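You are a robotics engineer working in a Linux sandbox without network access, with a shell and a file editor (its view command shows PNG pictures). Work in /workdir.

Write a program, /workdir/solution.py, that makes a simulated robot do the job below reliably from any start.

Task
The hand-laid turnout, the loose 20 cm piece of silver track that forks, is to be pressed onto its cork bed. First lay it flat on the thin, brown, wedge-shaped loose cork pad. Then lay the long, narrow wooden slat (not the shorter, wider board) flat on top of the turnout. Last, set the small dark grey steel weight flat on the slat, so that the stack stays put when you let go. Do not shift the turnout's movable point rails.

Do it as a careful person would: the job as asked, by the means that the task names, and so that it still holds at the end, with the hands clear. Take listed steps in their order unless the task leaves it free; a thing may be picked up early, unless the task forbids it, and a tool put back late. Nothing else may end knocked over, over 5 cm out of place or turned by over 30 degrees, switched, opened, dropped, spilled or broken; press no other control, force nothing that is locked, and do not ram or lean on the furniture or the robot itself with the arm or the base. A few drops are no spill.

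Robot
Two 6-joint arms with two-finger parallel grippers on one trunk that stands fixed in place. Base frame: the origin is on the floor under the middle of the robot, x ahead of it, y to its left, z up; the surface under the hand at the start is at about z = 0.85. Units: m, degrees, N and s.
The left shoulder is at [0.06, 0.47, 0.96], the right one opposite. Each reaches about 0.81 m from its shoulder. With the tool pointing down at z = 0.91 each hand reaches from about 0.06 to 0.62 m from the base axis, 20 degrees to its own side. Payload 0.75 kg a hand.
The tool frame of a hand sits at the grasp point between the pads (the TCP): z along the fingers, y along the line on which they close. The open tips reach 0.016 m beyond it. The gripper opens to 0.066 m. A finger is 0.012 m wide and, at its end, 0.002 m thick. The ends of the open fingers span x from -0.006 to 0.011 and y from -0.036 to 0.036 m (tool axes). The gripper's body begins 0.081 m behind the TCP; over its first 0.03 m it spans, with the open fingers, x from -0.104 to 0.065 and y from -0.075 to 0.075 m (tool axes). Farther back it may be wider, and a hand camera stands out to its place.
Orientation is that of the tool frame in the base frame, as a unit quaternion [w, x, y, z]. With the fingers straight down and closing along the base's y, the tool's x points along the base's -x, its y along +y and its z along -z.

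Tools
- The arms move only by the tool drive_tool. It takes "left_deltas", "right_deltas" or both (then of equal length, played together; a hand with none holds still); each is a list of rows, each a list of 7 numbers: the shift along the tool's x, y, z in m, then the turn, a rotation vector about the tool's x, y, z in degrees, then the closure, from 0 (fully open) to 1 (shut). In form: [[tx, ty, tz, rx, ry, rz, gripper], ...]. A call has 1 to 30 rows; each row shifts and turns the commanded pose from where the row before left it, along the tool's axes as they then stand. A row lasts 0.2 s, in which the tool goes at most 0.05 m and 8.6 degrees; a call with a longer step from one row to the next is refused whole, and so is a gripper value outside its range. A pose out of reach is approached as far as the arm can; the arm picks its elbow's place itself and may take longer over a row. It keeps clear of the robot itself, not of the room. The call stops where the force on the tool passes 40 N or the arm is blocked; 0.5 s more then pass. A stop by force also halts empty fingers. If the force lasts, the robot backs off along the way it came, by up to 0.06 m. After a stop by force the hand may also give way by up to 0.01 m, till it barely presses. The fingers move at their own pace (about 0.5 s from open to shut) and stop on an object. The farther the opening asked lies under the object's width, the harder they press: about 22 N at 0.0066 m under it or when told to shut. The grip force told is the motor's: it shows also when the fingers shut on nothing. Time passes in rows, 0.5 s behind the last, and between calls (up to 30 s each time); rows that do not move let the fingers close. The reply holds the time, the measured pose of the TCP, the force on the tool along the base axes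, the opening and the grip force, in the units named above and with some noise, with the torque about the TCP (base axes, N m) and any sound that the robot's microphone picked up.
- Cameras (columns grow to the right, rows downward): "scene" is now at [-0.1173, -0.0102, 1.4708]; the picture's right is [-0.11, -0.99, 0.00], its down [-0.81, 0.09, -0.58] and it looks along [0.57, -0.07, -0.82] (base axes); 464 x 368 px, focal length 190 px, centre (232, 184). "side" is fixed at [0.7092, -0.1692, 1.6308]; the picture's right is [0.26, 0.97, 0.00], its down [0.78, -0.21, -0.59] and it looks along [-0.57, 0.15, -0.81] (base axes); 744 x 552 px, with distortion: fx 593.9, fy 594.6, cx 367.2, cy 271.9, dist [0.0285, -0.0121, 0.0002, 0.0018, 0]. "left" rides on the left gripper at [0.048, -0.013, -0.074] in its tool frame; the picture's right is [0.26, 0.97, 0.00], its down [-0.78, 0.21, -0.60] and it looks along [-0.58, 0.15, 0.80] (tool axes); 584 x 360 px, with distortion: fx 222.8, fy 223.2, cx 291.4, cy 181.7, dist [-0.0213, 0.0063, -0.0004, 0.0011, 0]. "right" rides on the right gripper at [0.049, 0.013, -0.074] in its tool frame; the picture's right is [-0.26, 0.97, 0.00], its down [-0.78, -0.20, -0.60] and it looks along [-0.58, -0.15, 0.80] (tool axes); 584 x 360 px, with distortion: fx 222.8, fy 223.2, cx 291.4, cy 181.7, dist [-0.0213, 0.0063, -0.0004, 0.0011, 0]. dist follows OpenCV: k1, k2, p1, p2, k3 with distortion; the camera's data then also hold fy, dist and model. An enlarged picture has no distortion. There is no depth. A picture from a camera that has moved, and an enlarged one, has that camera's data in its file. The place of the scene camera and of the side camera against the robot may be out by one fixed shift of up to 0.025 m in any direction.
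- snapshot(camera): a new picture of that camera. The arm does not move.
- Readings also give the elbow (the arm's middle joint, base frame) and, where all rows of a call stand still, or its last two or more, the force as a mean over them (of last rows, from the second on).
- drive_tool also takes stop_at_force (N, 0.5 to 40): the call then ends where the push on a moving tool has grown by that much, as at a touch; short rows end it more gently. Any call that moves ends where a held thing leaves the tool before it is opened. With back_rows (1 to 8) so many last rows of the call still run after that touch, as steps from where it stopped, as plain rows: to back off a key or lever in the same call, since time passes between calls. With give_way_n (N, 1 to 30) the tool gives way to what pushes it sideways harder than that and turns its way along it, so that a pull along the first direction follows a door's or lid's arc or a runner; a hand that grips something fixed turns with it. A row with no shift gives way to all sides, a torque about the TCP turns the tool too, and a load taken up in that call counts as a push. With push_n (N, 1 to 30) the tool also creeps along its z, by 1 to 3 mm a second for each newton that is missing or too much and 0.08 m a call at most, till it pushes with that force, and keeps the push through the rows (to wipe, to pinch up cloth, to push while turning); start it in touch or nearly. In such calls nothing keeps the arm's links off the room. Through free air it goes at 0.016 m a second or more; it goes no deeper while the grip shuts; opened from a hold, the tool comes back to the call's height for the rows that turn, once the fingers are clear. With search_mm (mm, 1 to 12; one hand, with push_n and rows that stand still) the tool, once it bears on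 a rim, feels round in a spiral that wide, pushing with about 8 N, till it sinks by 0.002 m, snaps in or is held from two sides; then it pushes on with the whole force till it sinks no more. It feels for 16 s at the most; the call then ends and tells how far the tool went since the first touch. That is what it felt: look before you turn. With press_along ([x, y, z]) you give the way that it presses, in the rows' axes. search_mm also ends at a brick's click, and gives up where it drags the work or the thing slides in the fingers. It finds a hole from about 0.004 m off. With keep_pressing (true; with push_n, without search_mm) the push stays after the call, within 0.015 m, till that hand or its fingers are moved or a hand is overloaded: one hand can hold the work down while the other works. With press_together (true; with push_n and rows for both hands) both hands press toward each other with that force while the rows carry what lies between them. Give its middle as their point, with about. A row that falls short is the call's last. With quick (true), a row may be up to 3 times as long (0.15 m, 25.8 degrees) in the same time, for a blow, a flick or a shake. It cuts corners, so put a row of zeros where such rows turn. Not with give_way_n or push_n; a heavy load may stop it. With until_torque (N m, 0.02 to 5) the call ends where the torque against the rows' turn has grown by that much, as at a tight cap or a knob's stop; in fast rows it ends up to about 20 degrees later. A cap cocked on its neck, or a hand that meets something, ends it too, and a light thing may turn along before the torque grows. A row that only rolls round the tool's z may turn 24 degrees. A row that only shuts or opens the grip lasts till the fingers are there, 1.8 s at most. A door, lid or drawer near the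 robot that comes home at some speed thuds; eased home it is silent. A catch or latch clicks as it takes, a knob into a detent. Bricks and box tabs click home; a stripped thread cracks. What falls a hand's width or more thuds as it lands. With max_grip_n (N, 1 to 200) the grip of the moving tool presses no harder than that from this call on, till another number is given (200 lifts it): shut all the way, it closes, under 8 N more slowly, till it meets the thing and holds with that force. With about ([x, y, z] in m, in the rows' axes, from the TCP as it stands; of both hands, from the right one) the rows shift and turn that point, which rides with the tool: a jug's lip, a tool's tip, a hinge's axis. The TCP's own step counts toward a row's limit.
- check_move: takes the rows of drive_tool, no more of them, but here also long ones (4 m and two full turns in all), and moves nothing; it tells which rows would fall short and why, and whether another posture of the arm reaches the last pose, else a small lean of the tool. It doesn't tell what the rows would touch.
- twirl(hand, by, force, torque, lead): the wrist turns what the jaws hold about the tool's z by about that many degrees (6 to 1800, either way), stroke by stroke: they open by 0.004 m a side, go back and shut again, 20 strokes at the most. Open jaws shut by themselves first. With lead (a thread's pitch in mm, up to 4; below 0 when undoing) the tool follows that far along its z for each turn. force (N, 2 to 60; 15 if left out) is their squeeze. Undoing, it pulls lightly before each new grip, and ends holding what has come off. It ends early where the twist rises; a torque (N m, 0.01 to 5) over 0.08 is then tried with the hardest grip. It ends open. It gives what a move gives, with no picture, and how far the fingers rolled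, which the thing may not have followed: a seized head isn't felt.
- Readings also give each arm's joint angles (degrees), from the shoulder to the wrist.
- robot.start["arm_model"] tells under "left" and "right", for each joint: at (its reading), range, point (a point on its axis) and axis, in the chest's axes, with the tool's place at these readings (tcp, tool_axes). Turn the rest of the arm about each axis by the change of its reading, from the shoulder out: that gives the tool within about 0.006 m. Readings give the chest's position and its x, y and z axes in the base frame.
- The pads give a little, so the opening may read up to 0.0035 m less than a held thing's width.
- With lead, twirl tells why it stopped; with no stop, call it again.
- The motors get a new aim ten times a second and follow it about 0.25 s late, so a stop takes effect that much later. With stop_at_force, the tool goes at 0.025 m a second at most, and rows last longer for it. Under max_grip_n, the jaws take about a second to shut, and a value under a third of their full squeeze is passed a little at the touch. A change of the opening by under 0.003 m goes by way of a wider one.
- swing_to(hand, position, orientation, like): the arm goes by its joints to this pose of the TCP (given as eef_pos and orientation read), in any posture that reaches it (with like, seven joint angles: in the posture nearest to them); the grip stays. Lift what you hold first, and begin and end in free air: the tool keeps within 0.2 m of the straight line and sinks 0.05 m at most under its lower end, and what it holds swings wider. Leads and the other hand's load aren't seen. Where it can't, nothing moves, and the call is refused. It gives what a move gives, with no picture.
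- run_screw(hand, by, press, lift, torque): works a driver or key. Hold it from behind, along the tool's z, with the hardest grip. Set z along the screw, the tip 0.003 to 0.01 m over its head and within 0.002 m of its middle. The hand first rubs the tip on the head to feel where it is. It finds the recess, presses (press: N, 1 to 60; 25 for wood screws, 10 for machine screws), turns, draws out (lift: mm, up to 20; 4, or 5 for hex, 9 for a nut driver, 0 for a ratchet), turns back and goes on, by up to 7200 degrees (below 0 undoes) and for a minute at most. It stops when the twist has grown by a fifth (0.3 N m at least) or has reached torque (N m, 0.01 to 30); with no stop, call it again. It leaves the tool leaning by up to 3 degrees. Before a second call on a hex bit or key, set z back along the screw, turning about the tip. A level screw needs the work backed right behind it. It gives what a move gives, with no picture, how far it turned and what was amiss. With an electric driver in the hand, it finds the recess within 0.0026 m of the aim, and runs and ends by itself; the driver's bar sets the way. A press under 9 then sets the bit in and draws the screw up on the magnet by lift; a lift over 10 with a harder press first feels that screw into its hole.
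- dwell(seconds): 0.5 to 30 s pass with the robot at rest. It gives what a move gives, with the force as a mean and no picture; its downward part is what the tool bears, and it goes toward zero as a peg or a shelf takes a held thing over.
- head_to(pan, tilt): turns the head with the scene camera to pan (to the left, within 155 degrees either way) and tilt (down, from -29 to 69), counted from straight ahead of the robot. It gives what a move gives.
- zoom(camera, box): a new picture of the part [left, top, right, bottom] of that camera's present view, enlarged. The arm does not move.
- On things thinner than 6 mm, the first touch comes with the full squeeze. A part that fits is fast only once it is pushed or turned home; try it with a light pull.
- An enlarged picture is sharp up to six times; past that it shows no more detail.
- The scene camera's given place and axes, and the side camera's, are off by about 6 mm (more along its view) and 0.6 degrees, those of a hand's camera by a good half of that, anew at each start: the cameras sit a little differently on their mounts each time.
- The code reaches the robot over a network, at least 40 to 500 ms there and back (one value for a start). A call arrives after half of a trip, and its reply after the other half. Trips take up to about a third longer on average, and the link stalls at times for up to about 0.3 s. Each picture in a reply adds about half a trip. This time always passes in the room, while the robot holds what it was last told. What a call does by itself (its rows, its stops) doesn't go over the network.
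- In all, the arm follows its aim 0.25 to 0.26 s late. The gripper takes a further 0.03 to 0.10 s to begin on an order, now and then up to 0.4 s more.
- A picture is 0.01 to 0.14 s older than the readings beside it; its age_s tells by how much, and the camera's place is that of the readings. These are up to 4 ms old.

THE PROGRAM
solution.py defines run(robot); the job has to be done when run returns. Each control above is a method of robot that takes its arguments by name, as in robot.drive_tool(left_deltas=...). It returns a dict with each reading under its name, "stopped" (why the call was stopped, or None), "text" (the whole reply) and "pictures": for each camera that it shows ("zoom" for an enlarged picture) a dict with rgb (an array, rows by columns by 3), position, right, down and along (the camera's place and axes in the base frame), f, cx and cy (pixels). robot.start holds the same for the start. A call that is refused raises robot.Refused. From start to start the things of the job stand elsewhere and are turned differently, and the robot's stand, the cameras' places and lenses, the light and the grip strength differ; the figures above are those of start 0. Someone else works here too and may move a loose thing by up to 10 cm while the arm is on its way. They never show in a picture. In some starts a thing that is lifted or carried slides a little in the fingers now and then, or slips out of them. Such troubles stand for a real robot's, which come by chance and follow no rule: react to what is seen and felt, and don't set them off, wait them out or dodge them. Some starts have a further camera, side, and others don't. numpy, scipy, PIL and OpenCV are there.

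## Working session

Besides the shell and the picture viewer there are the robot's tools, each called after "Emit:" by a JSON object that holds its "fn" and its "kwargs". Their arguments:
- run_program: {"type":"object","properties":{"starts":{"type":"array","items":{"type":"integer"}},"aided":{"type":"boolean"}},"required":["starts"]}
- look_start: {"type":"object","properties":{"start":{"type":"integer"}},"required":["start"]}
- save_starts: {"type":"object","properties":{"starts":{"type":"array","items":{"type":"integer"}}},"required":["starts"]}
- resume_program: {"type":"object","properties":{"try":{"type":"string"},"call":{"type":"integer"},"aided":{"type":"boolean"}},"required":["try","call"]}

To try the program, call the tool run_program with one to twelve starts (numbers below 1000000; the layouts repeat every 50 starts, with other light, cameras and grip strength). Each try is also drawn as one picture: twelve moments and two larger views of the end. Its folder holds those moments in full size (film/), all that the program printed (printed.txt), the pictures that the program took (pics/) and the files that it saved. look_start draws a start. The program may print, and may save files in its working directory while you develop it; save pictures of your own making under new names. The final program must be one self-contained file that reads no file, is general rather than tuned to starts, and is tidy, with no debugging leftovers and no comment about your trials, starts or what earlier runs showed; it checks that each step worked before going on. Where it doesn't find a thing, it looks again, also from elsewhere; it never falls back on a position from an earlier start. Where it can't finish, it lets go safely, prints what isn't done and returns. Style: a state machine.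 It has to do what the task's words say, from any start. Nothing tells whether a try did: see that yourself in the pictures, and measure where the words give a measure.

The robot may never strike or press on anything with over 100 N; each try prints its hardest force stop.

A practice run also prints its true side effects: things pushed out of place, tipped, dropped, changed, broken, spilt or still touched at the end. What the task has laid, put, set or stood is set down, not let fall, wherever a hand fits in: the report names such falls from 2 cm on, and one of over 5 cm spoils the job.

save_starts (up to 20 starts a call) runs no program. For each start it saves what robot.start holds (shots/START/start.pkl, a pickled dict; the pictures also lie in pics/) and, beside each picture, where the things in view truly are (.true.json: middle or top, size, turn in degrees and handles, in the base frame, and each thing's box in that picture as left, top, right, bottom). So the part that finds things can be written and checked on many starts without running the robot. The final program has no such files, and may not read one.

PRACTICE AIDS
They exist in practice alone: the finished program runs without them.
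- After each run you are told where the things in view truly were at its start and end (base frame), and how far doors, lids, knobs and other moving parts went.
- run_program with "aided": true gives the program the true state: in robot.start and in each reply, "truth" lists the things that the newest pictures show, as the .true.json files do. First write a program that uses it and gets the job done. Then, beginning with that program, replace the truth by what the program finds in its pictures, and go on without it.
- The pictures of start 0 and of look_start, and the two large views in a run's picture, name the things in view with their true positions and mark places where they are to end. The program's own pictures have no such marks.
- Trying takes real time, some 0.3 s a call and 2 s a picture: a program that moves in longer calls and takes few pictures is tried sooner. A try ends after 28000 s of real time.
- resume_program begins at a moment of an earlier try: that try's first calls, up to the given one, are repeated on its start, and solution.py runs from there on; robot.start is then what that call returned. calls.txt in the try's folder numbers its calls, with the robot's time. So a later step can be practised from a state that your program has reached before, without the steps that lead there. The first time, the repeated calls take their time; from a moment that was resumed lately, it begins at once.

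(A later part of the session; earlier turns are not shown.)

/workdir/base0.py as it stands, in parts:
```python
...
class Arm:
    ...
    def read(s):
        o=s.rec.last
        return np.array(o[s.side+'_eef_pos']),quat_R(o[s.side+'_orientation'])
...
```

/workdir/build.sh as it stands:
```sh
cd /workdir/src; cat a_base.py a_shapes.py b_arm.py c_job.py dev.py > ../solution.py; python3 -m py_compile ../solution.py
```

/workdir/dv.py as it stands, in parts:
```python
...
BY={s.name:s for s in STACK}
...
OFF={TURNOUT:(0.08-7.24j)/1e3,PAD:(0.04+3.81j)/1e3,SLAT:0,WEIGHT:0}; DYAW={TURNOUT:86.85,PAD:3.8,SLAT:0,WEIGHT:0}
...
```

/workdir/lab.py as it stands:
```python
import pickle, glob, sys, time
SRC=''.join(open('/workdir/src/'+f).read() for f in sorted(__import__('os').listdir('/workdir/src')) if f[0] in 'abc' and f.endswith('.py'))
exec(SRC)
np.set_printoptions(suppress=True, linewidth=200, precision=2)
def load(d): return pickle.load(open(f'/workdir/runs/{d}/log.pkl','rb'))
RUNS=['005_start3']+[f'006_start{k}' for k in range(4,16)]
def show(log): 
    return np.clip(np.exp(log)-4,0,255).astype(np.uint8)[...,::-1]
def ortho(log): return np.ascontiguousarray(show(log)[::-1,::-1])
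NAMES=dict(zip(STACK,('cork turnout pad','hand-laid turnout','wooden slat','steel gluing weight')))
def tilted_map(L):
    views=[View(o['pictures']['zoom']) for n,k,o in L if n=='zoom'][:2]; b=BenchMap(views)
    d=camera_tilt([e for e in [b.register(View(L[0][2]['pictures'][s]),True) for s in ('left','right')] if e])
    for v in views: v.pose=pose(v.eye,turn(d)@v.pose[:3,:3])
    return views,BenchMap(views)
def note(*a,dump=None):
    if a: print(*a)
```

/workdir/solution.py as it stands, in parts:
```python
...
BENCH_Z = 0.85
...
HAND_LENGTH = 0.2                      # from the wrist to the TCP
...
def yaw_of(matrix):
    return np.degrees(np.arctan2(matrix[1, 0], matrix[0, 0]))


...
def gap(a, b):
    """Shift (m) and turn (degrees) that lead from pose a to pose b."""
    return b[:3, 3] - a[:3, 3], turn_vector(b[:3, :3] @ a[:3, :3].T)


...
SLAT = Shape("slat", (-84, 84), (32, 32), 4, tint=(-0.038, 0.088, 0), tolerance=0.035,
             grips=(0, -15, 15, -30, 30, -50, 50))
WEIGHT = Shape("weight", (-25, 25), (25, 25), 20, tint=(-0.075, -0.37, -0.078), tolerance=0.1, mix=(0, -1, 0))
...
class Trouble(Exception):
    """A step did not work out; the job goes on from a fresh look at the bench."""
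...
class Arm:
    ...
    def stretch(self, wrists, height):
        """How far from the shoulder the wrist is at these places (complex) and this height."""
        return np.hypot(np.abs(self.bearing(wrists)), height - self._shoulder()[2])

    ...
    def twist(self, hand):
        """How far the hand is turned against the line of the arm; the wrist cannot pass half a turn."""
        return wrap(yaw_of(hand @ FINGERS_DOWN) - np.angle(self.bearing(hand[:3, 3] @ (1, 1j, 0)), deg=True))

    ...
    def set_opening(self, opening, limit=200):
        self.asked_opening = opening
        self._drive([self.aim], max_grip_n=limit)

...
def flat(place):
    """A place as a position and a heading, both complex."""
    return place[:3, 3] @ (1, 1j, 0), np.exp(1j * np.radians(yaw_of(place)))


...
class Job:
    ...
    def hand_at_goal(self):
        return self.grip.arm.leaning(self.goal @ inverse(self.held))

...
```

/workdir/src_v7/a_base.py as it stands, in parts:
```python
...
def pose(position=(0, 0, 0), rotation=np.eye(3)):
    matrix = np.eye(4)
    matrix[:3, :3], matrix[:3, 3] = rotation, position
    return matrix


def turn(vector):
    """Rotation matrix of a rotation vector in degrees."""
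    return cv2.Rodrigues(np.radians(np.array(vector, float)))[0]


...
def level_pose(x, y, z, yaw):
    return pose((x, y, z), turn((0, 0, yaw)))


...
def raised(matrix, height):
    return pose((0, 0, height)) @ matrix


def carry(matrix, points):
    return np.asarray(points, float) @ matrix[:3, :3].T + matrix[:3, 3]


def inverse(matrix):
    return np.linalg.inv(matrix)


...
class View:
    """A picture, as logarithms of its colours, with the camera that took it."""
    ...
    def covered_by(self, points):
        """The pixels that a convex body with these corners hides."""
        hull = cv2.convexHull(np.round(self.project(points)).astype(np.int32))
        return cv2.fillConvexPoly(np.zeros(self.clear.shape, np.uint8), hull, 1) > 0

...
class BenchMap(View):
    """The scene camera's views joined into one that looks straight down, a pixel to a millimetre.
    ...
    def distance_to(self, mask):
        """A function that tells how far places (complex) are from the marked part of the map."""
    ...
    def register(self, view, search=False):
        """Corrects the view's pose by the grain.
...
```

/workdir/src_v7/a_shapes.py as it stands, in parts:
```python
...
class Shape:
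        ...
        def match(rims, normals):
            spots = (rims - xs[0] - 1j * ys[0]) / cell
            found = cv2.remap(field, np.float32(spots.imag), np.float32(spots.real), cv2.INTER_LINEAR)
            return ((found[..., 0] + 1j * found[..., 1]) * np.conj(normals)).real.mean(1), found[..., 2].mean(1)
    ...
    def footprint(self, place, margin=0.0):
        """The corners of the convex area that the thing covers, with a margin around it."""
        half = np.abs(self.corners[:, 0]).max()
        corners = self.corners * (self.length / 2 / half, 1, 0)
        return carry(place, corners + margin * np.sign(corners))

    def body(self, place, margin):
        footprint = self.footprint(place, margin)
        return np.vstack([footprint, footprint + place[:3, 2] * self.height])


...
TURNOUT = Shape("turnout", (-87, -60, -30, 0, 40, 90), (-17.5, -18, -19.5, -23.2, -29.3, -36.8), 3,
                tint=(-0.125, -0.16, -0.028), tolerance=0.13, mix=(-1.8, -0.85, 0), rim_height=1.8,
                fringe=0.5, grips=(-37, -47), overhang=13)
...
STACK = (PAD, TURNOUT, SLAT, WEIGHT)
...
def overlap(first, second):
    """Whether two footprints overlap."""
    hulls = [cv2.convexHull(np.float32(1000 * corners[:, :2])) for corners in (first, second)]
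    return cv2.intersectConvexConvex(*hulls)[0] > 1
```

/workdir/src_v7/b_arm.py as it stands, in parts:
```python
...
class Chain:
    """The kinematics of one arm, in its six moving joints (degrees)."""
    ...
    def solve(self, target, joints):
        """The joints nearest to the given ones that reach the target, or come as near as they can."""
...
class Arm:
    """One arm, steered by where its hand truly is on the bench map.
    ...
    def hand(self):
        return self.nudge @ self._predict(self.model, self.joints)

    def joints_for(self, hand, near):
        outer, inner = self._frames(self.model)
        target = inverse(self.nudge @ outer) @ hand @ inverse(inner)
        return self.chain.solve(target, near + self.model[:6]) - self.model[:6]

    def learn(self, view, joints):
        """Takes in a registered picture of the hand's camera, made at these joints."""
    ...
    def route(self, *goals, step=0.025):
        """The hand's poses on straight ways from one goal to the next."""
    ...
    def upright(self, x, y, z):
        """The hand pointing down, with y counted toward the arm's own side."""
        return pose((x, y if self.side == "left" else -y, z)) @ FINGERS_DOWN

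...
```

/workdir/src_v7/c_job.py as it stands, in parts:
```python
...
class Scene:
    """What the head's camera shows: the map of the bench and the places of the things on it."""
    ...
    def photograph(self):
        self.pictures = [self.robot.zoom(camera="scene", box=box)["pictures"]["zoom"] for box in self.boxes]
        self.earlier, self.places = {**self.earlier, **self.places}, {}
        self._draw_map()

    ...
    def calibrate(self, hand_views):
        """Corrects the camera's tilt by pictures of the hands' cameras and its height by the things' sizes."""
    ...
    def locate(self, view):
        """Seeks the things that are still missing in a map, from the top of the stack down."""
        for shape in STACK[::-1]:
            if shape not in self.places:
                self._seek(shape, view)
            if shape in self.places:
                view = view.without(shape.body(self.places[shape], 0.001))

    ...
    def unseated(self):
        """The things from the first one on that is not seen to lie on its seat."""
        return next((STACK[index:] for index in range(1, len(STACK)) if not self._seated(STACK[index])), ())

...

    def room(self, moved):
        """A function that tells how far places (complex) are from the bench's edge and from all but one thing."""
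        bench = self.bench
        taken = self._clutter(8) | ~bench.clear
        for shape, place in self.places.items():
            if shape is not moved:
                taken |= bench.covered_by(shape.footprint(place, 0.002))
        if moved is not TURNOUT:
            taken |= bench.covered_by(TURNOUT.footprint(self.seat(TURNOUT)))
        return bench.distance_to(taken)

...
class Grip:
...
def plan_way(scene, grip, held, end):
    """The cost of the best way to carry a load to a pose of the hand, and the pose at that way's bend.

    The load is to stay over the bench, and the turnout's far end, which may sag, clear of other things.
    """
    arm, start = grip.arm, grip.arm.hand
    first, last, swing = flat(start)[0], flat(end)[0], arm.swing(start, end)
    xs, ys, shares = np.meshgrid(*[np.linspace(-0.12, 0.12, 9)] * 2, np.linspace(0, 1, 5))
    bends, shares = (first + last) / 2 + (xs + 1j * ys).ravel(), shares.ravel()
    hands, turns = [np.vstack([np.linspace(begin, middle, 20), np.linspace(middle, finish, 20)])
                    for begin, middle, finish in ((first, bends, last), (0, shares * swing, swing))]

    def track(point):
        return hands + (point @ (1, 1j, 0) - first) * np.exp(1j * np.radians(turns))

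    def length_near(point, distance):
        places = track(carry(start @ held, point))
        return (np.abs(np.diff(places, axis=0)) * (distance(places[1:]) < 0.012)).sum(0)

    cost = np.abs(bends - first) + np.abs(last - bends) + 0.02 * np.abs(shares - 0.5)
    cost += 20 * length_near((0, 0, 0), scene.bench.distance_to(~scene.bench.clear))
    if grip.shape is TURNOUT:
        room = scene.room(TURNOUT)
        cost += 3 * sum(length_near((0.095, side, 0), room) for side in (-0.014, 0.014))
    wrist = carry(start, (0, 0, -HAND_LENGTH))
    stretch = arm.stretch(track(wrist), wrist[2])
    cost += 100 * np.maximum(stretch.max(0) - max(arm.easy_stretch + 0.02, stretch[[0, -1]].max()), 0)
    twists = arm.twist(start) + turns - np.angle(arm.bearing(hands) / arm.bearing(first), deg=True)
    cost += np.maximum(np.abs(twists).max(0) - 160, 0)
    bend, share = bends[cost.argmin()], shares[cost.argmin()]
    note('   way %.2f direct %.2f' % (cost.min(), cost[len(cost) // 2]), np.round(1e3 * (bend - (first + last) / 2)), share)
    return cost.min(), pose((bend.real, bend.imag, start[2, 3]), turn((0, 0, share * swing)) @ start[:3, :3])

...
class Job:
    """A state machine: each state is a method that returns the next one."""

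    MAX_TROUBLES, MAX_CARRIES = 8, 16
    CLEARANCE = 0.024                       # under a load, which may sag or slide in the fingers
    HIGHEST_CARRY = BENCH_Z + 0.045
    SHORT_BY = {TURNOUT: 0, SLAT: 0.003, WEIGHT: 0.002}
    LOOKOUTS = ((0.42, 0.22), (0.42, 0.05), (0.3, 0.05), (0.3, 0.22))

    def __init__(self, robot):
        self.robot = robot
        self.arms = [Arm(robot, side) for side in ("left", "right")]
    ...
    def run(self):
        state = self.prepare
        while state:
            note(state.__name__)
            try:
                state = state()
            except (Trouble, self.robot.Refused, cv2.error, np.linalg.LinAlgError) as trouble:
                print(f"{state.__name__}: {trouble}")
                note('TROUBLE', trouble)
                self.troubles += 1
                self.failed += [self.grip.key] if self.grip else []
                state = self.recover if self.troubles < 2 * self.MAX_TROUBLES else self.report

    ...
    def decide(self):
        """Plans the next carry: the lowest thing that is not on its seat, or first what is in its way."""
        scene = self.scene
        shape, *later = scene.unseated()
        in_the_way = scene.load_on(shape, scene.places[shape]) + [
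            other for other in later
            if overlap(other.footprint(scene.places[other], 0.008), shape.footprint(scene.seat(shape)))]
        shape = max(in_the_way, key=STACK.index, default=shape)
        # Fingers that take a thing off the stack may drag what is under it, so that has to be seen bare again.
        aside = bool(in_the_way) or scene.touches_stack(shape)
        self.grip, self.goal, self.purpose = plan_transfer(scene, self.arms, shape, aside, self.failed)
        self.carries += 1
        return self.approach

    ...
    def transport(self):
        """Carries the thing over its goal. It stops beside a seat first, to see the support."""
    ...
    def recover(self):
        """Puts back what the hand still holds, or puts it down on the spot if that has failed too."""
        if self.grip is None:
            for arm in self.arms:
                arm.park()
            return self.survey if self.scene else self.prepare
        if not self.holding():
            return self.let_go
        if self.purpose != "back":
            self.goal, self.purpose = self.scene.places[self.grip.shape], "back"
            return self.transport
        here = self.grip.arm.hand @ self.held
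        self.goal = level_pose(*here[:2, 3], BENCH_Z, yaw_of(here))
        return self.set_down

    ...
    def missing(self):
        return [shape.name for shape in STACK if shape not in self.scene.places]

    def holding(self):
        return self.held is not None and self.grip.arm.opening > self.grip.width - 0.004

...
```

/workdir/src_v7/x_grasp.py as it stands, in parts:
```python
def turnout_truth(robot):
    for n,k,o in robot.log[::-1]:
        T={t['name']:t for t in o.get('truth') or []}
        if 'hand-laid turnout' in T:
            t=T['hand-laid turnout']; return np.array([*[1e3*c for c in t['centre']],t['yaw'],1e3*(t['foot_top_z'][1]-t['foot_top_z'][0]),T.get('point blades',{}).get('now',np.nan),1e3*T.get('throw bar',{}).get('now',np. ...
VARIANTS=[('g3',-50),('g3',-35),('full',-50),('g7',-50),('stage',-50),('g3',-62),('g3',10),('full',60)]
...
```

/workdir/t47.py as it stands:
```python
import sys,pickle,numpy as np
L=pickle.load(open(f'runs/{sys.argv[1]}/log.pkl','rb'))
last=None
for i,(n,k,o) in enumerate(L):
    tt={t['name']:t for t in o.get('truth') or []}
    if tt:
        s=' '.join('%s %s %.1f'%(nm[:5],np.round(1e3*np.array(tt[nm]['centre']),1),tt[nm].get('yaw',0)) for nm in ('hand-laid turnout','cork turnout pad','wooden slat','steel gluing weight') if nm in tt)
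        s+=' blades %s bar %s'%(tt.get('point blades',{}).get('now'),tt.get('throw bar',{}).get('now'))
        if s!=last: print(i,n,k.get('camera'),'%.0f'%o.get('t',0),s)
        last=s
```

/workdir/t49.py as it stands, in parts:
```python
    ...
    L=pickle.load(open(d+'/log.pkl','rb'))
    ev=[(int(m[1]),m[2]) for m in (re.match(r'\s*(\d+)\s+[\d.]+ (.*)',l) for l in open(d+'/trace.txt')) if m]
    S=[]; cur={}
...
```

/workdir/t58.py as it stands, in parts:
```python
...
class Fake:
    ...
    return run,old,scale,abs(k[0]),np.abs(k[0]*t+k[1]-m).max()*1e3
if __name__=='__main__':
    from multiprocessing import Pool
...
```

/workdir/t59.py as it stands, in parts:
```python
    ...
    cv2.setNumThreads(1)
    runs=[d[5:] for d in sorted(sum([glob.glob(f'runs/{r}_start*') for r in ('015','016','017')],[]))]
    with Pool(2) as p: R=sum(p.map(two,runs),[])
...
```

```bash
cd /workdir; awk '$1>=21 && $1<=51' runs/018_start54/trace.txt | cut -c1-150; python3 - <<'E'
import pickle,numpy as np
L=pickle.load(open('/workdir/runs/018_start54/log.pkl','rb'))
for i in list(range(29,38))+list(range(74,81)):
    n,k,o=L[i]
    if 'left_eef_pos' in o: print(i,n,len(k.get('left_deltas',[])),np.round(o['left_eef_pos'],3),o['left_ft_force'],o['left_torque'],o['left_joint angles'],(o['stopped'] or '')[:40])
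print(L[33][2]['text'][:1200])
E
python3 t47.py 018_start54 | head -12
```

```text
 21  51.0    look [ 0.52 -0.08 -0.15] [ 0.04 -0.04 -0.  ] False
 21  51.0    confirm turnout [ 0.45  0.07 -0.17] score 0.86 share 1.00
 21  51.0    settle [ 0.25  0.06 -9.92] [-0.24 -0.11 -0.12]
 21  51.0 grasp
 22  53.3    down 6.6 [ 0.04 -0.34  6.22] [0.24 0.11 0.11]
 23  54.5    down 4.0 [-0.37  0.5   0.12] [0.24 0.11 0.09]
 24  55.3    rub 0.0 -0.2
 25  56.5    down -1.2 [0.12 0.09 0.24] [-0.   -0.22  0.08]
 26  57.8    rub 0.0 -0.1
 27  59.0    down -2.2 [-0.19 -1.51 -0.08] [-0.11 -0.1   0.08]
 28  60.4    rub 1.9 0.6
 29  62.4    pinch 7 19.4 5.6
 30  63.7    squeeze 18.5 27.5
 30  63.7    grasped [0.43 1.   0.04] [ 0.11 -0.23  0.19]
 32  65.6    look [-0.21 -0.02  0.34] [-0.11 -0.11  0.02] False
 32  65.6 transport
 32  65.6    way 0.11 direct 0.44 (30+0j) 1.0
 32  65.6    travel [44, 44, 44]
 33  68.3 TROUBLE left arm: stopped in row 7 (left hand): the force on the tool passed its limit at 40 N (the readings are from after the stop); the c
 33  68.3 recover
 33  68.3 transport
 33  68.3    way 0.00 direct 0.00 0j 0.5
 33  68.3    travel [27, 27, 28]
 34  70.5 TROUBLE left arm: stopped in row 6 (left hand): the force on the tool passed its limit at 40 N (the readings are from after the stop); the c
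 34  70.5 recover
 34  70.5 set_down
 35  72.0    down 34.7 [ 1.64 -1.6  46.54] [-0.83 -0.78 -0.01]
 36  74.5    down 30.7 [-0.15  1.   32.43] [-0.12 -0.36  0.18]
 37  76.0    down 26.7 [ 0.94 -0.12 34.14] [-0.36 -0.57  0.19]
 38  78.0    down 22.7 [ 1.12 -1.4  30.34] [-0.71 -0.67  0.17]
 39  80.0    down 18.7 [-0.67  0.15 23.51] [-0.23 -0.12  0.27]
 40  81.9    down 14.7 [ 0.91 -1.56 21.83] [-0.82 -0.55  0.25]
 41  83.9    down 10.7 [ 0.5  -1.74 18.82] [-0.82 -0.43  0.24]
 42  86.0    down 7.1 [-0.77  0.01  9.69] [0.02 0.21 0.24]
 43  87.4    down 4.8 [-0.09 -0.59  7.21] [-0.23 -0.12  0.22]
 44  88.9    down 3.2 [ 0.8  -1.49  6.01] [-0.58 -0.21  0.21]
 45  90.3    down 2.1 [-0.3  -0.57  2.72] [-0.35 -0.22  0.2 ]
 46  91.3    down 1.1 [ 0.31 -0.79  4.12] [-0.12 -0.12  0.22]
 47  92.8    down 0.1 [-0.48  0.14  1.11] [0.12 0.1  0.33]
 48  94.0    down -0.9 [ 0.31 -0.77  0.91] [-0.23 -0.12  0.21]
 49  95.2    down -1.9 [ 0.31 -0.77  0.91] [-0.23 -0.12  0.21]
 50  96.5    down -2.9 [ 0.3  -0.77  0.92] [-0.24 -0.23  0.2 ]
 50  96.5    landed [ 0.37 -0.7   2.02] [-1.78 -1.5   0.2 ]
 50  96.5 let_go
29 drive_tool 1 [0.428 0.029 0.867] [16.4, -17.2, 15.3] [0.4, 0.45, -0.06] [49.8, 53.3, 0.0, 41.4, 1.1, 85.6, 45.1] 
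30 drive_tool 1 [0.428 0.029 0.867] [-10.0, 11.5, 4.9] [-0.06, -0.26, 0.03] [49.8, 53.3, 0.0, 41.4, 1.1, 85.5, 45.1] 
31 drive_tool 6 [0.428 0.03  0.889] [-1.8, 2.2, -9.7] [-0.22, -0.3, 0.0] [49.7, 53.0, 0.0, 37.8, 1.0, 89.7, 45.1] 
33 drive_tool 19 [0.424 0.031 0.913] [-20.8, 24.1, -6.3] [-0.27, -0.31, 0.08] [50.0, 51.8, 0.0, 35.7, 1.1, 93.2, 65.3] stopped in row 7 (left hand): the force 
34 drive_tool 6 [0.431 0.026 0.906] [9.1, -12.0, 4.1] [0.37, 0.15, 0.0] [49.7, 51.2, 0.0, 38.1, 1.3, 88.7, 45.0] stopped in row 6 (left hand): the force 
35 drive_tool 4 [0.432 0.025 0.914] [-10.3, 11.9, -2.6] [-0.07, 0.07, 0.0] [49.7, 51.2, 0.0, 36.6, 1.2, 89.5, 45.0] 
36 drive_tool 9 [0.431 0.027 0.899] [-17.8, 20.5, -5.7] [-0.32, -0.15, 0.03] [49.7, 51.2, 0.0, 39.3, 1.1, 87.8, 45.3] 
37 drive_tool 4 [0.432 0.026 0.901] [-14.0, 16.3, -1.4] [0.11, -0.04, 0.01] [49.7, 51.2, 0.0, 38.9, 1.2, 87.7, 45.3] 
74 drive_tool 1 [0.423 0.027 0.867] [-9.0, 12.8, 5.9] [-0.13, -0.31, -0.03] [50.3, 52.8, 0.0, 42.3, 1.1, 85.1, 46.3] 
75 drive_tool 6 [0.422 0.028 0.888] [-1.6, 3.3, -9.0] [-0.31, -0.22, 0.04] [50.3, 52.5, 0.0, 39.0, 1.1, 89.2, 46.1] 
77 drive_tool 19 [0.417 0.028 0.91 ] [-12.6, 14.9, -4.7] [-0.2, -0.27, 0.02] [50.7, 51.2, 0.0, 37.3, 1.1, 92.4, 66.5] stopped in row 7 (left hand): the force 
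78 drive_tool 6 [0.425 0.027 0.907] [-15.4, 20.8, -5.4] [-0.31, -0.15, -0.01] [50.2, 50.5, 0.0, 39.0, 1.1, 89.2, 47.8] stopped in row 6 (left hand): the force 
79 drive_tool 4 [0.426 0.024 0.915] [-13.6, 12.7, -0.3] [0.25, 0.01, -0.04] [50.2, 51.0, 0.0, 36.8, 1.3, 90.3, 48.1] 
80 drive_tool 9 [0.425 0.025 0.905] [6.3, -9.1, 6.8] [0.27, 0.25, 0.01] [50.1, 51.4, 0.0, 37.9, 1.5, 89.5, 48.1] 
t: 68.3
left_eef_pos: [0.4235, 0.031, 0.9127]
left_orientation: [-0.01, -0.133, 0.991, 0.0]
left_ft_force: [-20.8, 24.1, -6.3]
left_torque: [-0.27, -0.31, 0.08]
left_gripper_width: 0.0185
left_grasp_force: 27.9
left_joint angles: [50.0, 51.8, 0.0, 35.7, 1.1, 93.2, 65.3]
left_elbow: [0.2337, 0.2602, 1.1006]
right_eef_pos: [0.2606, -0.3694, 1.1168]
right_orientation: [-0.005, 0.001, 1.0, -0.003]
right_ft_force: [-1.2, 0.7, -1.0]
right_torque: [-0.02, -0.13, -0.06]
right_gripper_width: 0.0661
right_grasp_force: 0.0
right_joint angles: [26.6, -24.0, 0.0, 102.8, 0.0, 101.9, 26.7]
right_elbow: [0.0031, -0.4971, 1.2556]
left joints allow a turn about the tool's z of: [240.0, -110.0]
chest position: [-0.0, -0.0001, 0.9601]
chest axes: [[1.0, 0.0, 0.0], [0.0, 1.0, 0.0], [0.0, 0.0, 1.0]]
head pan, tilt: [0.1, 52.1]
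stops so far: 1, the hardest at 40 N
stopped in row 7 (left hand): the force on the tool passed its limit at 40 N (the readings are from after the stop); the commanded pose is now the measured one
0 start None 0 hand- [409.  40. 851.] -90.0 cork  [336. -61. 851.] 45.0 woode [458. 274. 852.] 98.0 steel [438. 107. 860.] 42.0 blades 0.0 bar 0.0
11 drive_tool None 34 hand- [463.  15. 851.] -95.0 cork  [336. -61. 851.] 45.0 woode [458. 274. 852.] 98.0 steel [438. 107. 860.] 42.0 blades 0.0 bar 0.0
15 swing_to None 41 hand- [463.  15. 851.] -95.0 cork  [336. -61. 851.] 45.0 woode [458. 274. 852.] 98.0 steel [438. 107. 860.] 42.0 blades None bar 0.0
18 drive_tool None 48 hand- [463.  15. 851.] -95.0 cork  [336. -61. 851.] 45.0 woode [458. 274. 852.] 98.0 steel [438. 107. 860.] 42.0 blades 0.0 bar 0.0
29 drive_tool None 62 hand- [463.  16. 851.] -95.0 cork  [336. -61. 851.] 45.0 woode [458. 274. 852.] 98.0 steel [438. 107. 860.] 42.0 blades 0.0 bar 0.0
30 drive_tool None 64 hand- [464.  17. 851.] -94.0 cork  [336. -61. 851.] 45.0 woode [458. 274. 852.] 98.0 steel [438. 107. 860.] 42.0 blades 0.0 bar 0.0
31 drive_tool None 66 hand- [464.  17. 871.] -94.0 cork  [336. -61. 851.] 45.0 woode [458. 274. 852.] 98.0 steel [438. 107. 860.] 42.0 blades -0.0 bar -0.0
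33 drive_tool None 68 hand- [461.  31. 894.] -74.0 cork  [336. -61. 851.] 45.0 woode [458. 274. 852.] 98.0 steel [438. 107. 860.] 42.0 blades 0.0 bar 0.0
34 drive_tool None 70 hand- [467.  13. 889.] -94.0 cork  [336. -61. 851.] 45.0 woode [458. 274. 852.] 98.0 steel [438. 107. 860.] 42.0 blades 0.0 bar 0.0
35 drive_tool None 72 hand- [469.  11. 897.] -94.0 cork  [336. -61. 851.] 45.0 woode [458. 274. 852.] 98.0 steel [438. 107. 860.] 42.0 blades 0.0 bar 0.0
36 drive_tool None 74 hand- [467.  14. 882.] -94.0 cork  [336. -61. 851.] 45.0 woode [458. 274. 852.] 98.0 steel [438. 107. 860.] 42.0 blades 0.0 bar 0.0
37 drive_tool None 76 hand- [468.  13. 884.] -94.0 cork  [336. -61. 851.] 45.0 woode [458. 274. 852.] 98.0 steel [438. 107. 860.] 42.0 blades 0.0 bar 0.0Traceback (most recent call last):
  File "/workdir/t47.py", line 9, in <module>
    if s!=last: print(i,n,k.get('camera'),'%.0f'%o.get('t',0),s)
                ~~~~~^^^^^^^^^^^^^^^^^^^^^^^^^^^^^^^^^^^^^^^^^^^
BrokenPipeError: [Errno 32] Broken pipe
```

View /workdir/runs/018_start54/film.png

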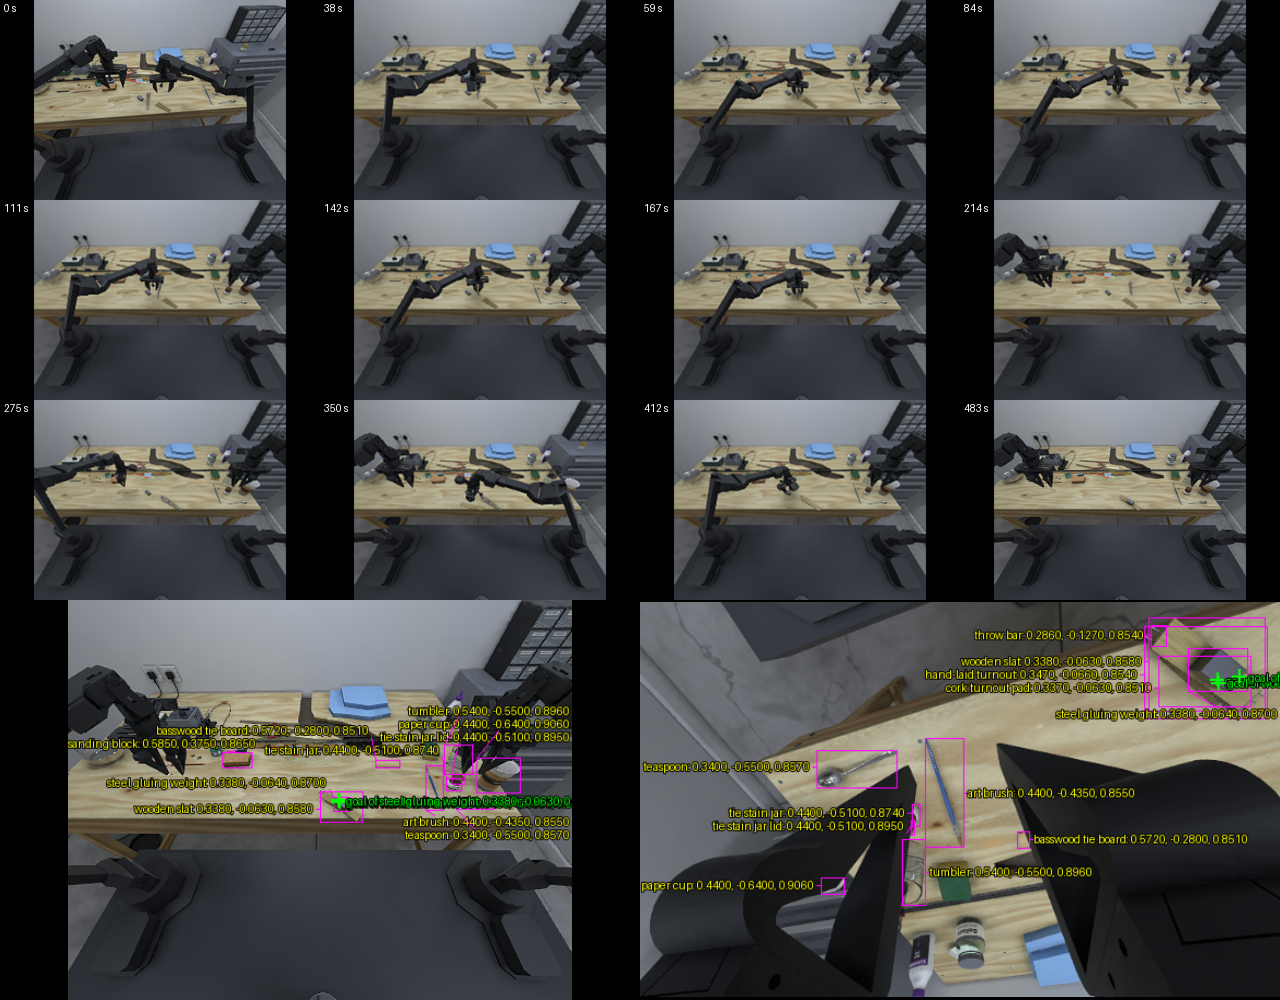

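```bash
cd /workdir; cat > t61.py <<'E'
from dv import *
import re,collections,sys
def tpose(t,s):
    yaw=t['yaw']+DYAW[s]; p=complex(*t['centre'][:2])-OFF[s]*np.exp(1j*np.radians(yaw)); return level_pose(p.real,p.imag,t['centre'][2],yaw)
def rd(o,side):
    w,x,y,z=o[side+'_orientation']; return pose(o[side+'_eef_pos'],Rotation.from_quat([x,y,z,w]).as_matrix())
C=collections.Counter(); n=0
for d in sorted(sum([glob.glob(f'runs/{r}_start*') for r in sys.argv[1:]],[])):
    run=d[5:]; L=load(run); n+=1
    ev=[(int(m[1]),m[2]) for m in (re.match(r'\s*(\d+)\s+[\d.]+ (.*)',l) for l in open(d+'/trace.txt')) if m]
    S=[]; cur={}
    for nn,k,o in L:
        for t in o.get('truth') or []: cur[t['name']]=t
        S.append(dict(cur))
    for j,(i,l) in enumerate(ev):
        if l.startswith('PLAN'): w=l.split(); s=BY[w[1]]; side=w[2]
        if l=='transport':
            end=next(a for a,b in ev[j+1:] if b in('set_down','recover'))
            last=next(L[a][2] for a in range(i,0,-1) if side+'_eef_pos' in L[a][2])
            held=inverse(rd(last,side))@tpose(S[i][NAMES[s]],s)
            for a in range(i+1,end+1):
                nn,k,o=L[a]
                if nn!='drive_tool': continue
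                P=rd(last,side); last=o
                for r in k[side+'_deltas']:
                    Q=P@pose(r[:3],turn(r[3:6])); dl=np.linalg.norm(Q[:3,3]-P[:3,3]); P=Q
                    fp=s.footprint(P@held); tags=[]
                    for other in STACK:
                        if other is not s and overlap(fp,other.footprint(tpose(S[i][NAMES[other]],other))): tags.append(other.name)
                    for nm,t in S[i].items():
                        if nm not in NAMES.values() and nm not in('throw bar','point blades') and 'size' in t:
                            sz=np.array(t['size'])/2; c=carry(level_pose(*t['centre'],t.get('yaw',0)),[(sz[0]*u,sz[1]*v,0) for u in(1,-1) for v in (1,-1)])
                            if overlap(fp,c): tags.append('clutter')
                    up=[t for t in tags if t=='clutter' or STACK.index(BY[t])>STACK.index(s)]
                    key=(s.name,'over '+up[-1] if up else 'over stack '+w[9] if tags else 'free')
                    C[key+('len',)]+=dl; C[key+('rows',)]+=1
tot={u:sum(v for k,v in C.items() if k[2]==u) for u in('len','rows')}
print(n,'runs',tot)
for k in sorted(C):
    if k[2]=='len': print(k[:2],'%.1f%% of length, %.1f%% of rows'%(100*C[k]/tot['len'],100*C[k[:2]+('rows',)]/tot['rows']))
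E
python3 t61.py 015 016 018
```

```text
33 runs {'len': np.float64(48.16925802647287), 'rows': 4387}
('slat', 'free') 26.2% of length, 23.5% of rows
('slat', 'over clutter') 0.1% of length, 0.0% of rows
('slat', 'over stack seat') 11.3% of length, 12.1% of rows
('slat', 'over stack spot') 0.1% of length, 0.1% of rows
('slat', 'over weight') 3.3% of length, 2.1% of rows
('turnout', 'free') 11.7% of length, 13.2% of rows
('turnout', 'over clutter') 0.1% of length, 0.1% of rows
('turnout', 'over slat') 0.1% of length, 0.2% of rows
('turnout', 'over stack seat') 12.0% of length, 15.0% of rows
('turnout', 'over stack spot') 0.3% of length, 0.2% of rows
('turnout', 'over weight') 0.2% of length, 0.7% of rows
('weight', 'free') 25.4% of length, 21.9% of rows
('weight', 'over stack seat') 9.1% of length, 10.9% of rows
('weight', 'over stack spot') 0.1% of length, 0.0% of rows
```

```bash
cd /workdir; python3 - <<'E'
p='src/c_job.py'; s=open(p).read()
def rep(a,b):
    global s
    assert a in s, a
    s=s.replace(a,b)
rep('''    The load is to stay over the bench, and the turnout's far end, which may sag, clear of other things.
''','''    The load is to stay over the bench and, as it may sag or slip, not to pass over other things.
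''')
rep('''    def length_near(point, distance):
        places = track(carry(start @ held, point))
        return (np.abs(np.diff(places, axis=0)) * (distance(places[1:]) < 0.012)).sum(0)
''','''    def length_near(along, distance):
        places = track(carry(start @ held, (along * shape.length, 0, 0)))
        nearness = np.clip(1 - (distance(places[1:]) - shape.width / 2) / 0.015, 0, 1)
        return (np.abs(np.diff(places, axis=0)) * nearness).sum(0)
''')
rep('''    cost += 20 * length_near((0, 0, 0), scene.bench.distance_to(~scene.bench.clear))
    if grip.shape is TURNOUT:
        room = scene.room(TURNOUT)
        cost += 3 * sum(length_near((0.095, side, 0), room) for side in (-0.014, 0.014))
''','''    cost += 20 * length_near(0, scene.bench.distance_to(~scene.bench.clear))
    for room in (scene.room(shape), scene.room(shape, *STACK[:STACK.index(shape)])):
        cost += 2 * sum(length_near(along, room) for along in np.linspace(-0.47, 0.47, 6))
''')
rep("    arm, start = grip.arm, grip.arm.hand\n","    arm, shape, start = grip.arm, grip.shape, grip.arm.hand\n")
rep('''    def room(self, moved):
        """A function that tells how far places (complex) are from the bench's edge and from all but one thing."""
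''','''    def room(self, *ignored):
        """A function that tells how far places (complex) are from the bench's edge and from all other things."""
''')
rep('''            if shape is not moved:
                taken |= bench.covered_by(shape.footprint(place, 0.002))
        if moved is not TURNOUT:
''','''            if shape not in ignored:
                taken |= bench.covered_by(shape.footprint(place, 0.002))
        if TURNOUT not in ignored:
''')
rep("MAX_TROUBLES, MAX_CARRIES = 8, 16","MAX_TROUBLES, MAX_CARRIES = 16, 28")
rep("state = self.recover if self.troubles < 2 * self.MAX_TROUBLES else self.report","state = self.recover if self.troubles < self.MAX_TROUBLES + 8 else self.report")
rep('''        if not self.holding():
            return self.let_go
        if self.purpose != "back":''','''        if not self.holding() or self.troubles > self.MAX_TROUBLES + 4:
            return self.let_go
        if self.purpose != "back":''')
rep("except (Trouble, self.robot.Refused, cv2.error, np.linalg.LinAlgError) as trouble:","except (Trouble, self.robot.Refused, cv2.error, ValueError) as trouble:")
rep('''        return [shape.name for shape in STACK if shape not in self.scene.places]
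''','''        """The names of the things that the next carry needs and that have not been found."""
        needed = STACK[:len(STACK) - len(self.scene.unseated()) + 1]
        return [shape.name for shape in needed if shape not in self.scene.places]
''')
rep('''            other for other in later
            if overlap(''','''            other for other in later if other in scene.places
            and overlap(''')
open(p,'w').write(s)
E
sh build.sh; grep -n "def plan_way" -A42 src/c_job.py
```

```text
240:def plan_way(scene, grip, held, end):
241-    """The cost of the best way to carry a load to a pose of the hand, and the pose at that way's bend.
242-
243-    The load is to stay over the bench and, as it may sag or slip, not to pass over other things.
244-    """
245-    arm, shape, start = grip.arm, grip.shape, grip.arm.hand
246-    first, last, swing = flat(start)[0], flat(end)[0], arm.swing(start, end)
247-    xs, ys, shares = np.meshgrid(*[np.linspace(-0.12, 0.12, 9)] * 2, np.linspace(0, 1, 5))
248-    bends, shares = (first + last) / 2 + (xs + 1j * ys).ravel(), shares.ravel()
249-    hands, turns = [np.vstack([np.linspace(begin, middle, 20), np.linspace(middle, finish, 20)])
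250-                    for begin, middle, finish in ((first, bends, last), (0, shares * swing, swing))]
251-
252-    def track(point):
253-        return hands + (point @ (1, 1j, 0) - first) * np.exp(1j * np.radians(turns))
254-
255-    def length_near(along, distance):
256-        places = track(carry(start @ held, (along * shape.length, 0, 0)))
257-        nearness = np.clip(1 - (distance(places[1:]) - shape.width / 2) / 0.015, 0, 1)
258-        return (np.abs(np.diff(places, axis=0)) * nearness).sum(0)
259-
260-    cost = np.abs(bends - first) + np.abs(last - bends) + 0.02 * np.abs(shares - 0.5)
261-    cost += 20 * length_near(0, scene.bench.distance_to(~scene.bench.clear))
262-    for room in (scene.room(shape), scene.room(shape, *STACK[:STACK.index(shape)])):
263-        cost += 2 * sum(length_near(along, room) for along in np.linspace(-0.47, 0.47, 6))
264-    wrist = carry(start, (0, 0, -HAND_LENGTH))
265-    stretch = arm.stretch(track(wrist), wrist[2])
266-    cost += 100 * np.maximum(stretch.max(0) - max(arm.easy_stretch + 0.02, stretch[[0, -1]].max()), 0)
267-    twists = arm.twist(start) + turns - np.angle(arm.bearing(hands) / arm.bearing(first), deg=True)
268-    cost += np.maximum(np.abs(twists).max(0) - 160, 0)
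269-    bend, share = bends[cost.argmin()], shares[cost.argmin()]
270-    note('   way %.2f direct %.2f' % (cost.min(), cost[len(cost) // 2]), np.round(1e3 * (bend - (first + last) / 2)), share)
271-    return cost.min(), pose((bend.real, bend.imag, start[2, 3]), turn((0, 0, share * swing)) @ start[:3, :3])
272-
273-
274-# ---------------------------------------------------------------- the job
275-
276-class Job:
277-    """A state machine: each state is a method that returns the next one."""
278-
279-    MAX_TROUBLES, MAX_CARRIES = 16, 28
280-    CLEARANCE = 0.024                       # under a load, which may sag or slide in the fingers
281-    HIGHEST_CARRY = BENCH_Z + 0.045
282-    SHORT_BY = {TURNOUT: 0, SLAT: 0.003, WEIGHT: 0.002}
```

```bash
cd /workdir; cat > t62.py <<'E'
# cache calibrated first scenes
from t58 import *
def mk(run):
    L=load(run); r=Fake(L); sc=Scene(r); sc.calibrate([View(L[0][2]['pictures'][s]) for s in ('left','right')])
    sc.photograph(); sc.locate(sc.bench); r.start=L[0][2]
    b=dict(sc.bench.__dict__); b['log']=b['log'].astype(np.float16)
    for s,p in sc.places.items(): b['wood']=b['wood']|sc.bench.covered_by(s.body(p,0.012))
    start={k:v for k,v in L[0][2].items()}
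    arms=[Arm(r,s) for s in ('left','right')]
    for a in arms:
        v=View(L[0][2]['pictures'][a.side])
        if sc.bench.register(v,search=True): a.learn(v,a.joints)
        a.robot=None
    return run,{k:v for k,v in b.items() if k not in('points','grey')},{s.name:p for s,p in sc.places.items()},[{**a.__dict__,'chain':a.chain.__dict__} for a in arms]
if __name__=='__main__':
    from multiprocessing import Pool
    cv2.setNumThreads(1)
    runs={}
    for d in sorted(sum([glob.glob(f'runs/{r}_start*') for r in ('013','015','016','018')],[])): runs[int(d.split('start')[1])%50]=d[5:]
    with Pool(2) as p: R=p.map(mk,list(runs.values()))
    pickle.dump(R,open('scenes.pkl','wb')); print(len(R))
E
time python3 t62.py
cat > t63.py <<'E'
import pickle,sys,os,collections
src=sys.argv[1]
exec(''.join(open(f'/workdir/{src}/'+f).read() for f in ('a_base.py','a_shapes.py','b_arm.py','c_job.py')))
def note(*a,dump=None): pass
BY={s.name:s for s in STACK}
def one(rec):
    run,b,places,ad=rec; C=collections.Counter(); log=[]
    sc=Scene.__new__(Scene); sc.bench=BenchMap.__new__(BenchMap); sc.bench.__dict__.update(b); sc.places={BY[k]:v for k,v in places.items()}; sc.earlier={}
    arms=[]
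    for d in ad:
        a=Arm.__new__(Arm); a.__dict__.update(d); a.chain=Chain.__new__(Chain); a.chain.__dict__.update(d['chain']); arms.append(a)
    job=Job.__new__(Job); job.scene=sc; job.arms=arms; job.failed=[]; job.carries=0
    while sc.unseated() and job.carries<12:
        job.decide(); g=job.grip; arm,s=g.arm,g.shape; hand=g.hand(sc.places[s]); job.held=inverse(hand)@sc.places[s]
        def put(h):
            for t in arm.route(h): arm.joints=arm.joints_for(t,arm.joints)
        arm.joints=arm.chain.solve(arm.upright(0.26,0.37,1.12),arm.chain.rest); put(raised(hand,0.024))
        def move(*goals,step=0.02,free=True):
            hs=arm.route(*goals,step=0.005)
            for p,q in zip(hs,hs[1:]):
                fp=s.footprint(q@job.held); dl=np.linalg.norm(q[:3,3]-p[:3,3])
                tags=[o for o in STACK if o is not s and overlap(fp,o.footprint(sc.places[o]))]
                up=[o.name for o in tags if STACK.index(o)>STACK.index(s)]
                key=(s.name,'over '+up[-1] if up else 'over stack' if tags else 'free'); C[key]+=dl
                if up: C[('run',run)]+=dl
            for t in hs[::4]+hs[-1:]: arm.joints=arm.joints_for(t,arm.joints)
        arm.move=move; arm.settle=lambda *a:None; job.confirm=lambda *a:None; job.check_load=lambda:None
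        job.transport(); sc.places[s]=job.goal; C[('n','carries')]+=1
    return C
if __name__=='__main__':
    from multiprocessing import Pool
    cv2.setNumThreads(1)
    R=pickle.load(open('scenes.pkl','rb'))
    with Pool(2) as p: C=sum(p.map(one,R),collections.Counter())
    for k in sorted(C): print(k,'%.3f'%(C[k]/(1 if k[0]=='run' else len(R))))
E
time python3 t63.py src_v7; python3 t63.py src
```

```text
30
('n', 'carries') 4.800
('run', '013_start13') 0.075
('run', '013_start8') 0.146
('run', '015_start16') 0.059
('run', '016_start18') 0.121
('run', '016_start19') 0.058
('run', '016_start25') 0.120
('run', '016_start29') 0.033
('run', '018_start102') 0.088
('run', '018_start51') 0.054
('run', '018_start54') 0.050
('run', '018_start56') 0.099
('run', '018_start62') 0.062
('run', '018_start67') 0.005
('run', '018_start70') 0.049
('slat', 'free') 0.354
('slat', 'over stack') 0.112
('slat', 'over weight') 0.034
('turnout', 'free') 0.148
('turnout', 'over stack') 0.118
('turnout', 'over weight') 0.000
('weight', 'free') 0.315
('weight', 'over stack') 0.091
('n', 'carries') 4.800
('run', '013_start13') 0.065
('run', '016_start18') 0.054
('run', '016_start29') 0.043
('run', '018_start102') 0.078
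('run', '018_start54') 0.058
('run', '018_start56') 0.014
('run', '018_start62') 0.010
('run', '018_start70') 0.025
('slat', 'free') 0.459
('slat', 'over stack') 0.063
('slat', 'over weight') 0.011
('turnout', 'free') 0.218
('turnout', 'over stack') 0.070
('turnout', 'over weight') 0.001
('weight', 'free') 0.377
('weight', 'over stack') 0.051
real	4m35.543s
user	8m26.116s
sys	0m7.537s

real	2m6.778s
user	3m57.184s
sys	0m7.733s
```

```bash
cd /workdir; cat > src/x_drop.py <<'E'

# fault injection (development only): lets the load fall at awkward places
_travel = Job.travel
STATE = {}
def travel(self, hand):
    arm, shape = self.grip.arm, self.grip.shape
    if not STATE:
        STATE['rng'] = rng = np.random.default_rng(int(abs(self.robot.start['left_eef_pos'][0]) * 1e4) + int(abs(self.robot.start['right_eef_pos'][1]) * 1e4))
        STATE['todo'] = list(TODO)
    rng, todo = STATE['rng'], STATE['todo']
    target = None
    if shape is SLAT and 'A' in todo and WEIGHT in self.scene.places:
        here = arm.hand @ self.held
        w = self.scene.places[WEIGHT]
        cand = [level_pose(*w[:2, 3], BENCH_Z, yaw_of(here) + a) @ pose((x, 0, 0)) for a in (-40, -20, 0, 20, 40) for x in rng.uniform(-0.08, 0.08, 6)]
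        cand = [c for c in cand if arm.stretch(flat(carry(c @ inverse(self.held), (0, 0, -HAND_LENGTH)) is None or pose(carry(c @ inverse(self.held), (0, 0, -HAND_LENGTH))))[0], 1.11) < 0.575 and abs(arm.twist(c @ inverse(self.held))) < 150]
        if cand:
            todo.remove('A'); target = cand[rng.integers(len(cand))]
    key = {TURNOUT: 'B', SLAT: 'C', WEIGHT: 'D'}[shape]
    if target is None and self.purpose == 'seat' and key in todo and np.linalg.norm(gap(hand, self.hand_at_goal())[0]) < 0.001:
        todo.remove(key)
        side = np.sign((inverse(self.goal) @ arm.hand @ self.held)[1, 3])
        lo, hi = {'B': (0.01, 0.03), 'C': (0.01, 0.038), 'D': (0.012, 0.03)}[key]
        target = self.goal @ level_pose(rng.uniform(-0.015, 0.015), side * rng.uniform(lo, hi), 0, rng.uniform(-8, 8))
    if target is None:
        return _travel(self, hand)
    _travel(self, target @ inverse(self.held))
    note('INJECT drop', shape.name, (inverse(self.goal) @ arm.hand @ self.held)[:3, 3] * 1e3)
    arm.set_opening(self.grip.width + 0.014)
    self.held = None
    raise Trouble('INJECT')
Job.travel = travel
TODO = 'BCD'
E
sed -i 's/arm.stretch(flat(carry(c @ inverse(self.held), (0, 0, -HAND_LENGTH)) is None or pose(carry(c @ inverse(self.held), (0, 0, -HAND_LENGTH))))\[0\], 1.11)/arm.stretch(carry(c @ inverse(self.held), (0, 0, -HAND_LENGTH)) @ (1, 1j, 0), 1.11)/' src/x_drop.py; grep -n "cand = " src/x_drop.py; sh build.sh; cat src/x_drop.py >> solution.py; python3 -m py_compile solution.py
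```

```text
15:        cand = [level_pose(*w[:2, 3], BENCH_Z, yaw_of(here) + a) @ pose((x, 0, 0)) for a in (-40, -20, 0, 20, 40) for x in rng.uniform(-0.08, 0.08, 6)]
16:        cand = [c for c in cand if arm.stretch(carry(c @ inverse(self.held), (0, 0, -HAND_LENGTH)) @ (1, 1j, 0), 1.11) < 0.575 and abs(arm.twist(c @ inverse(self.held))) < 150]
```

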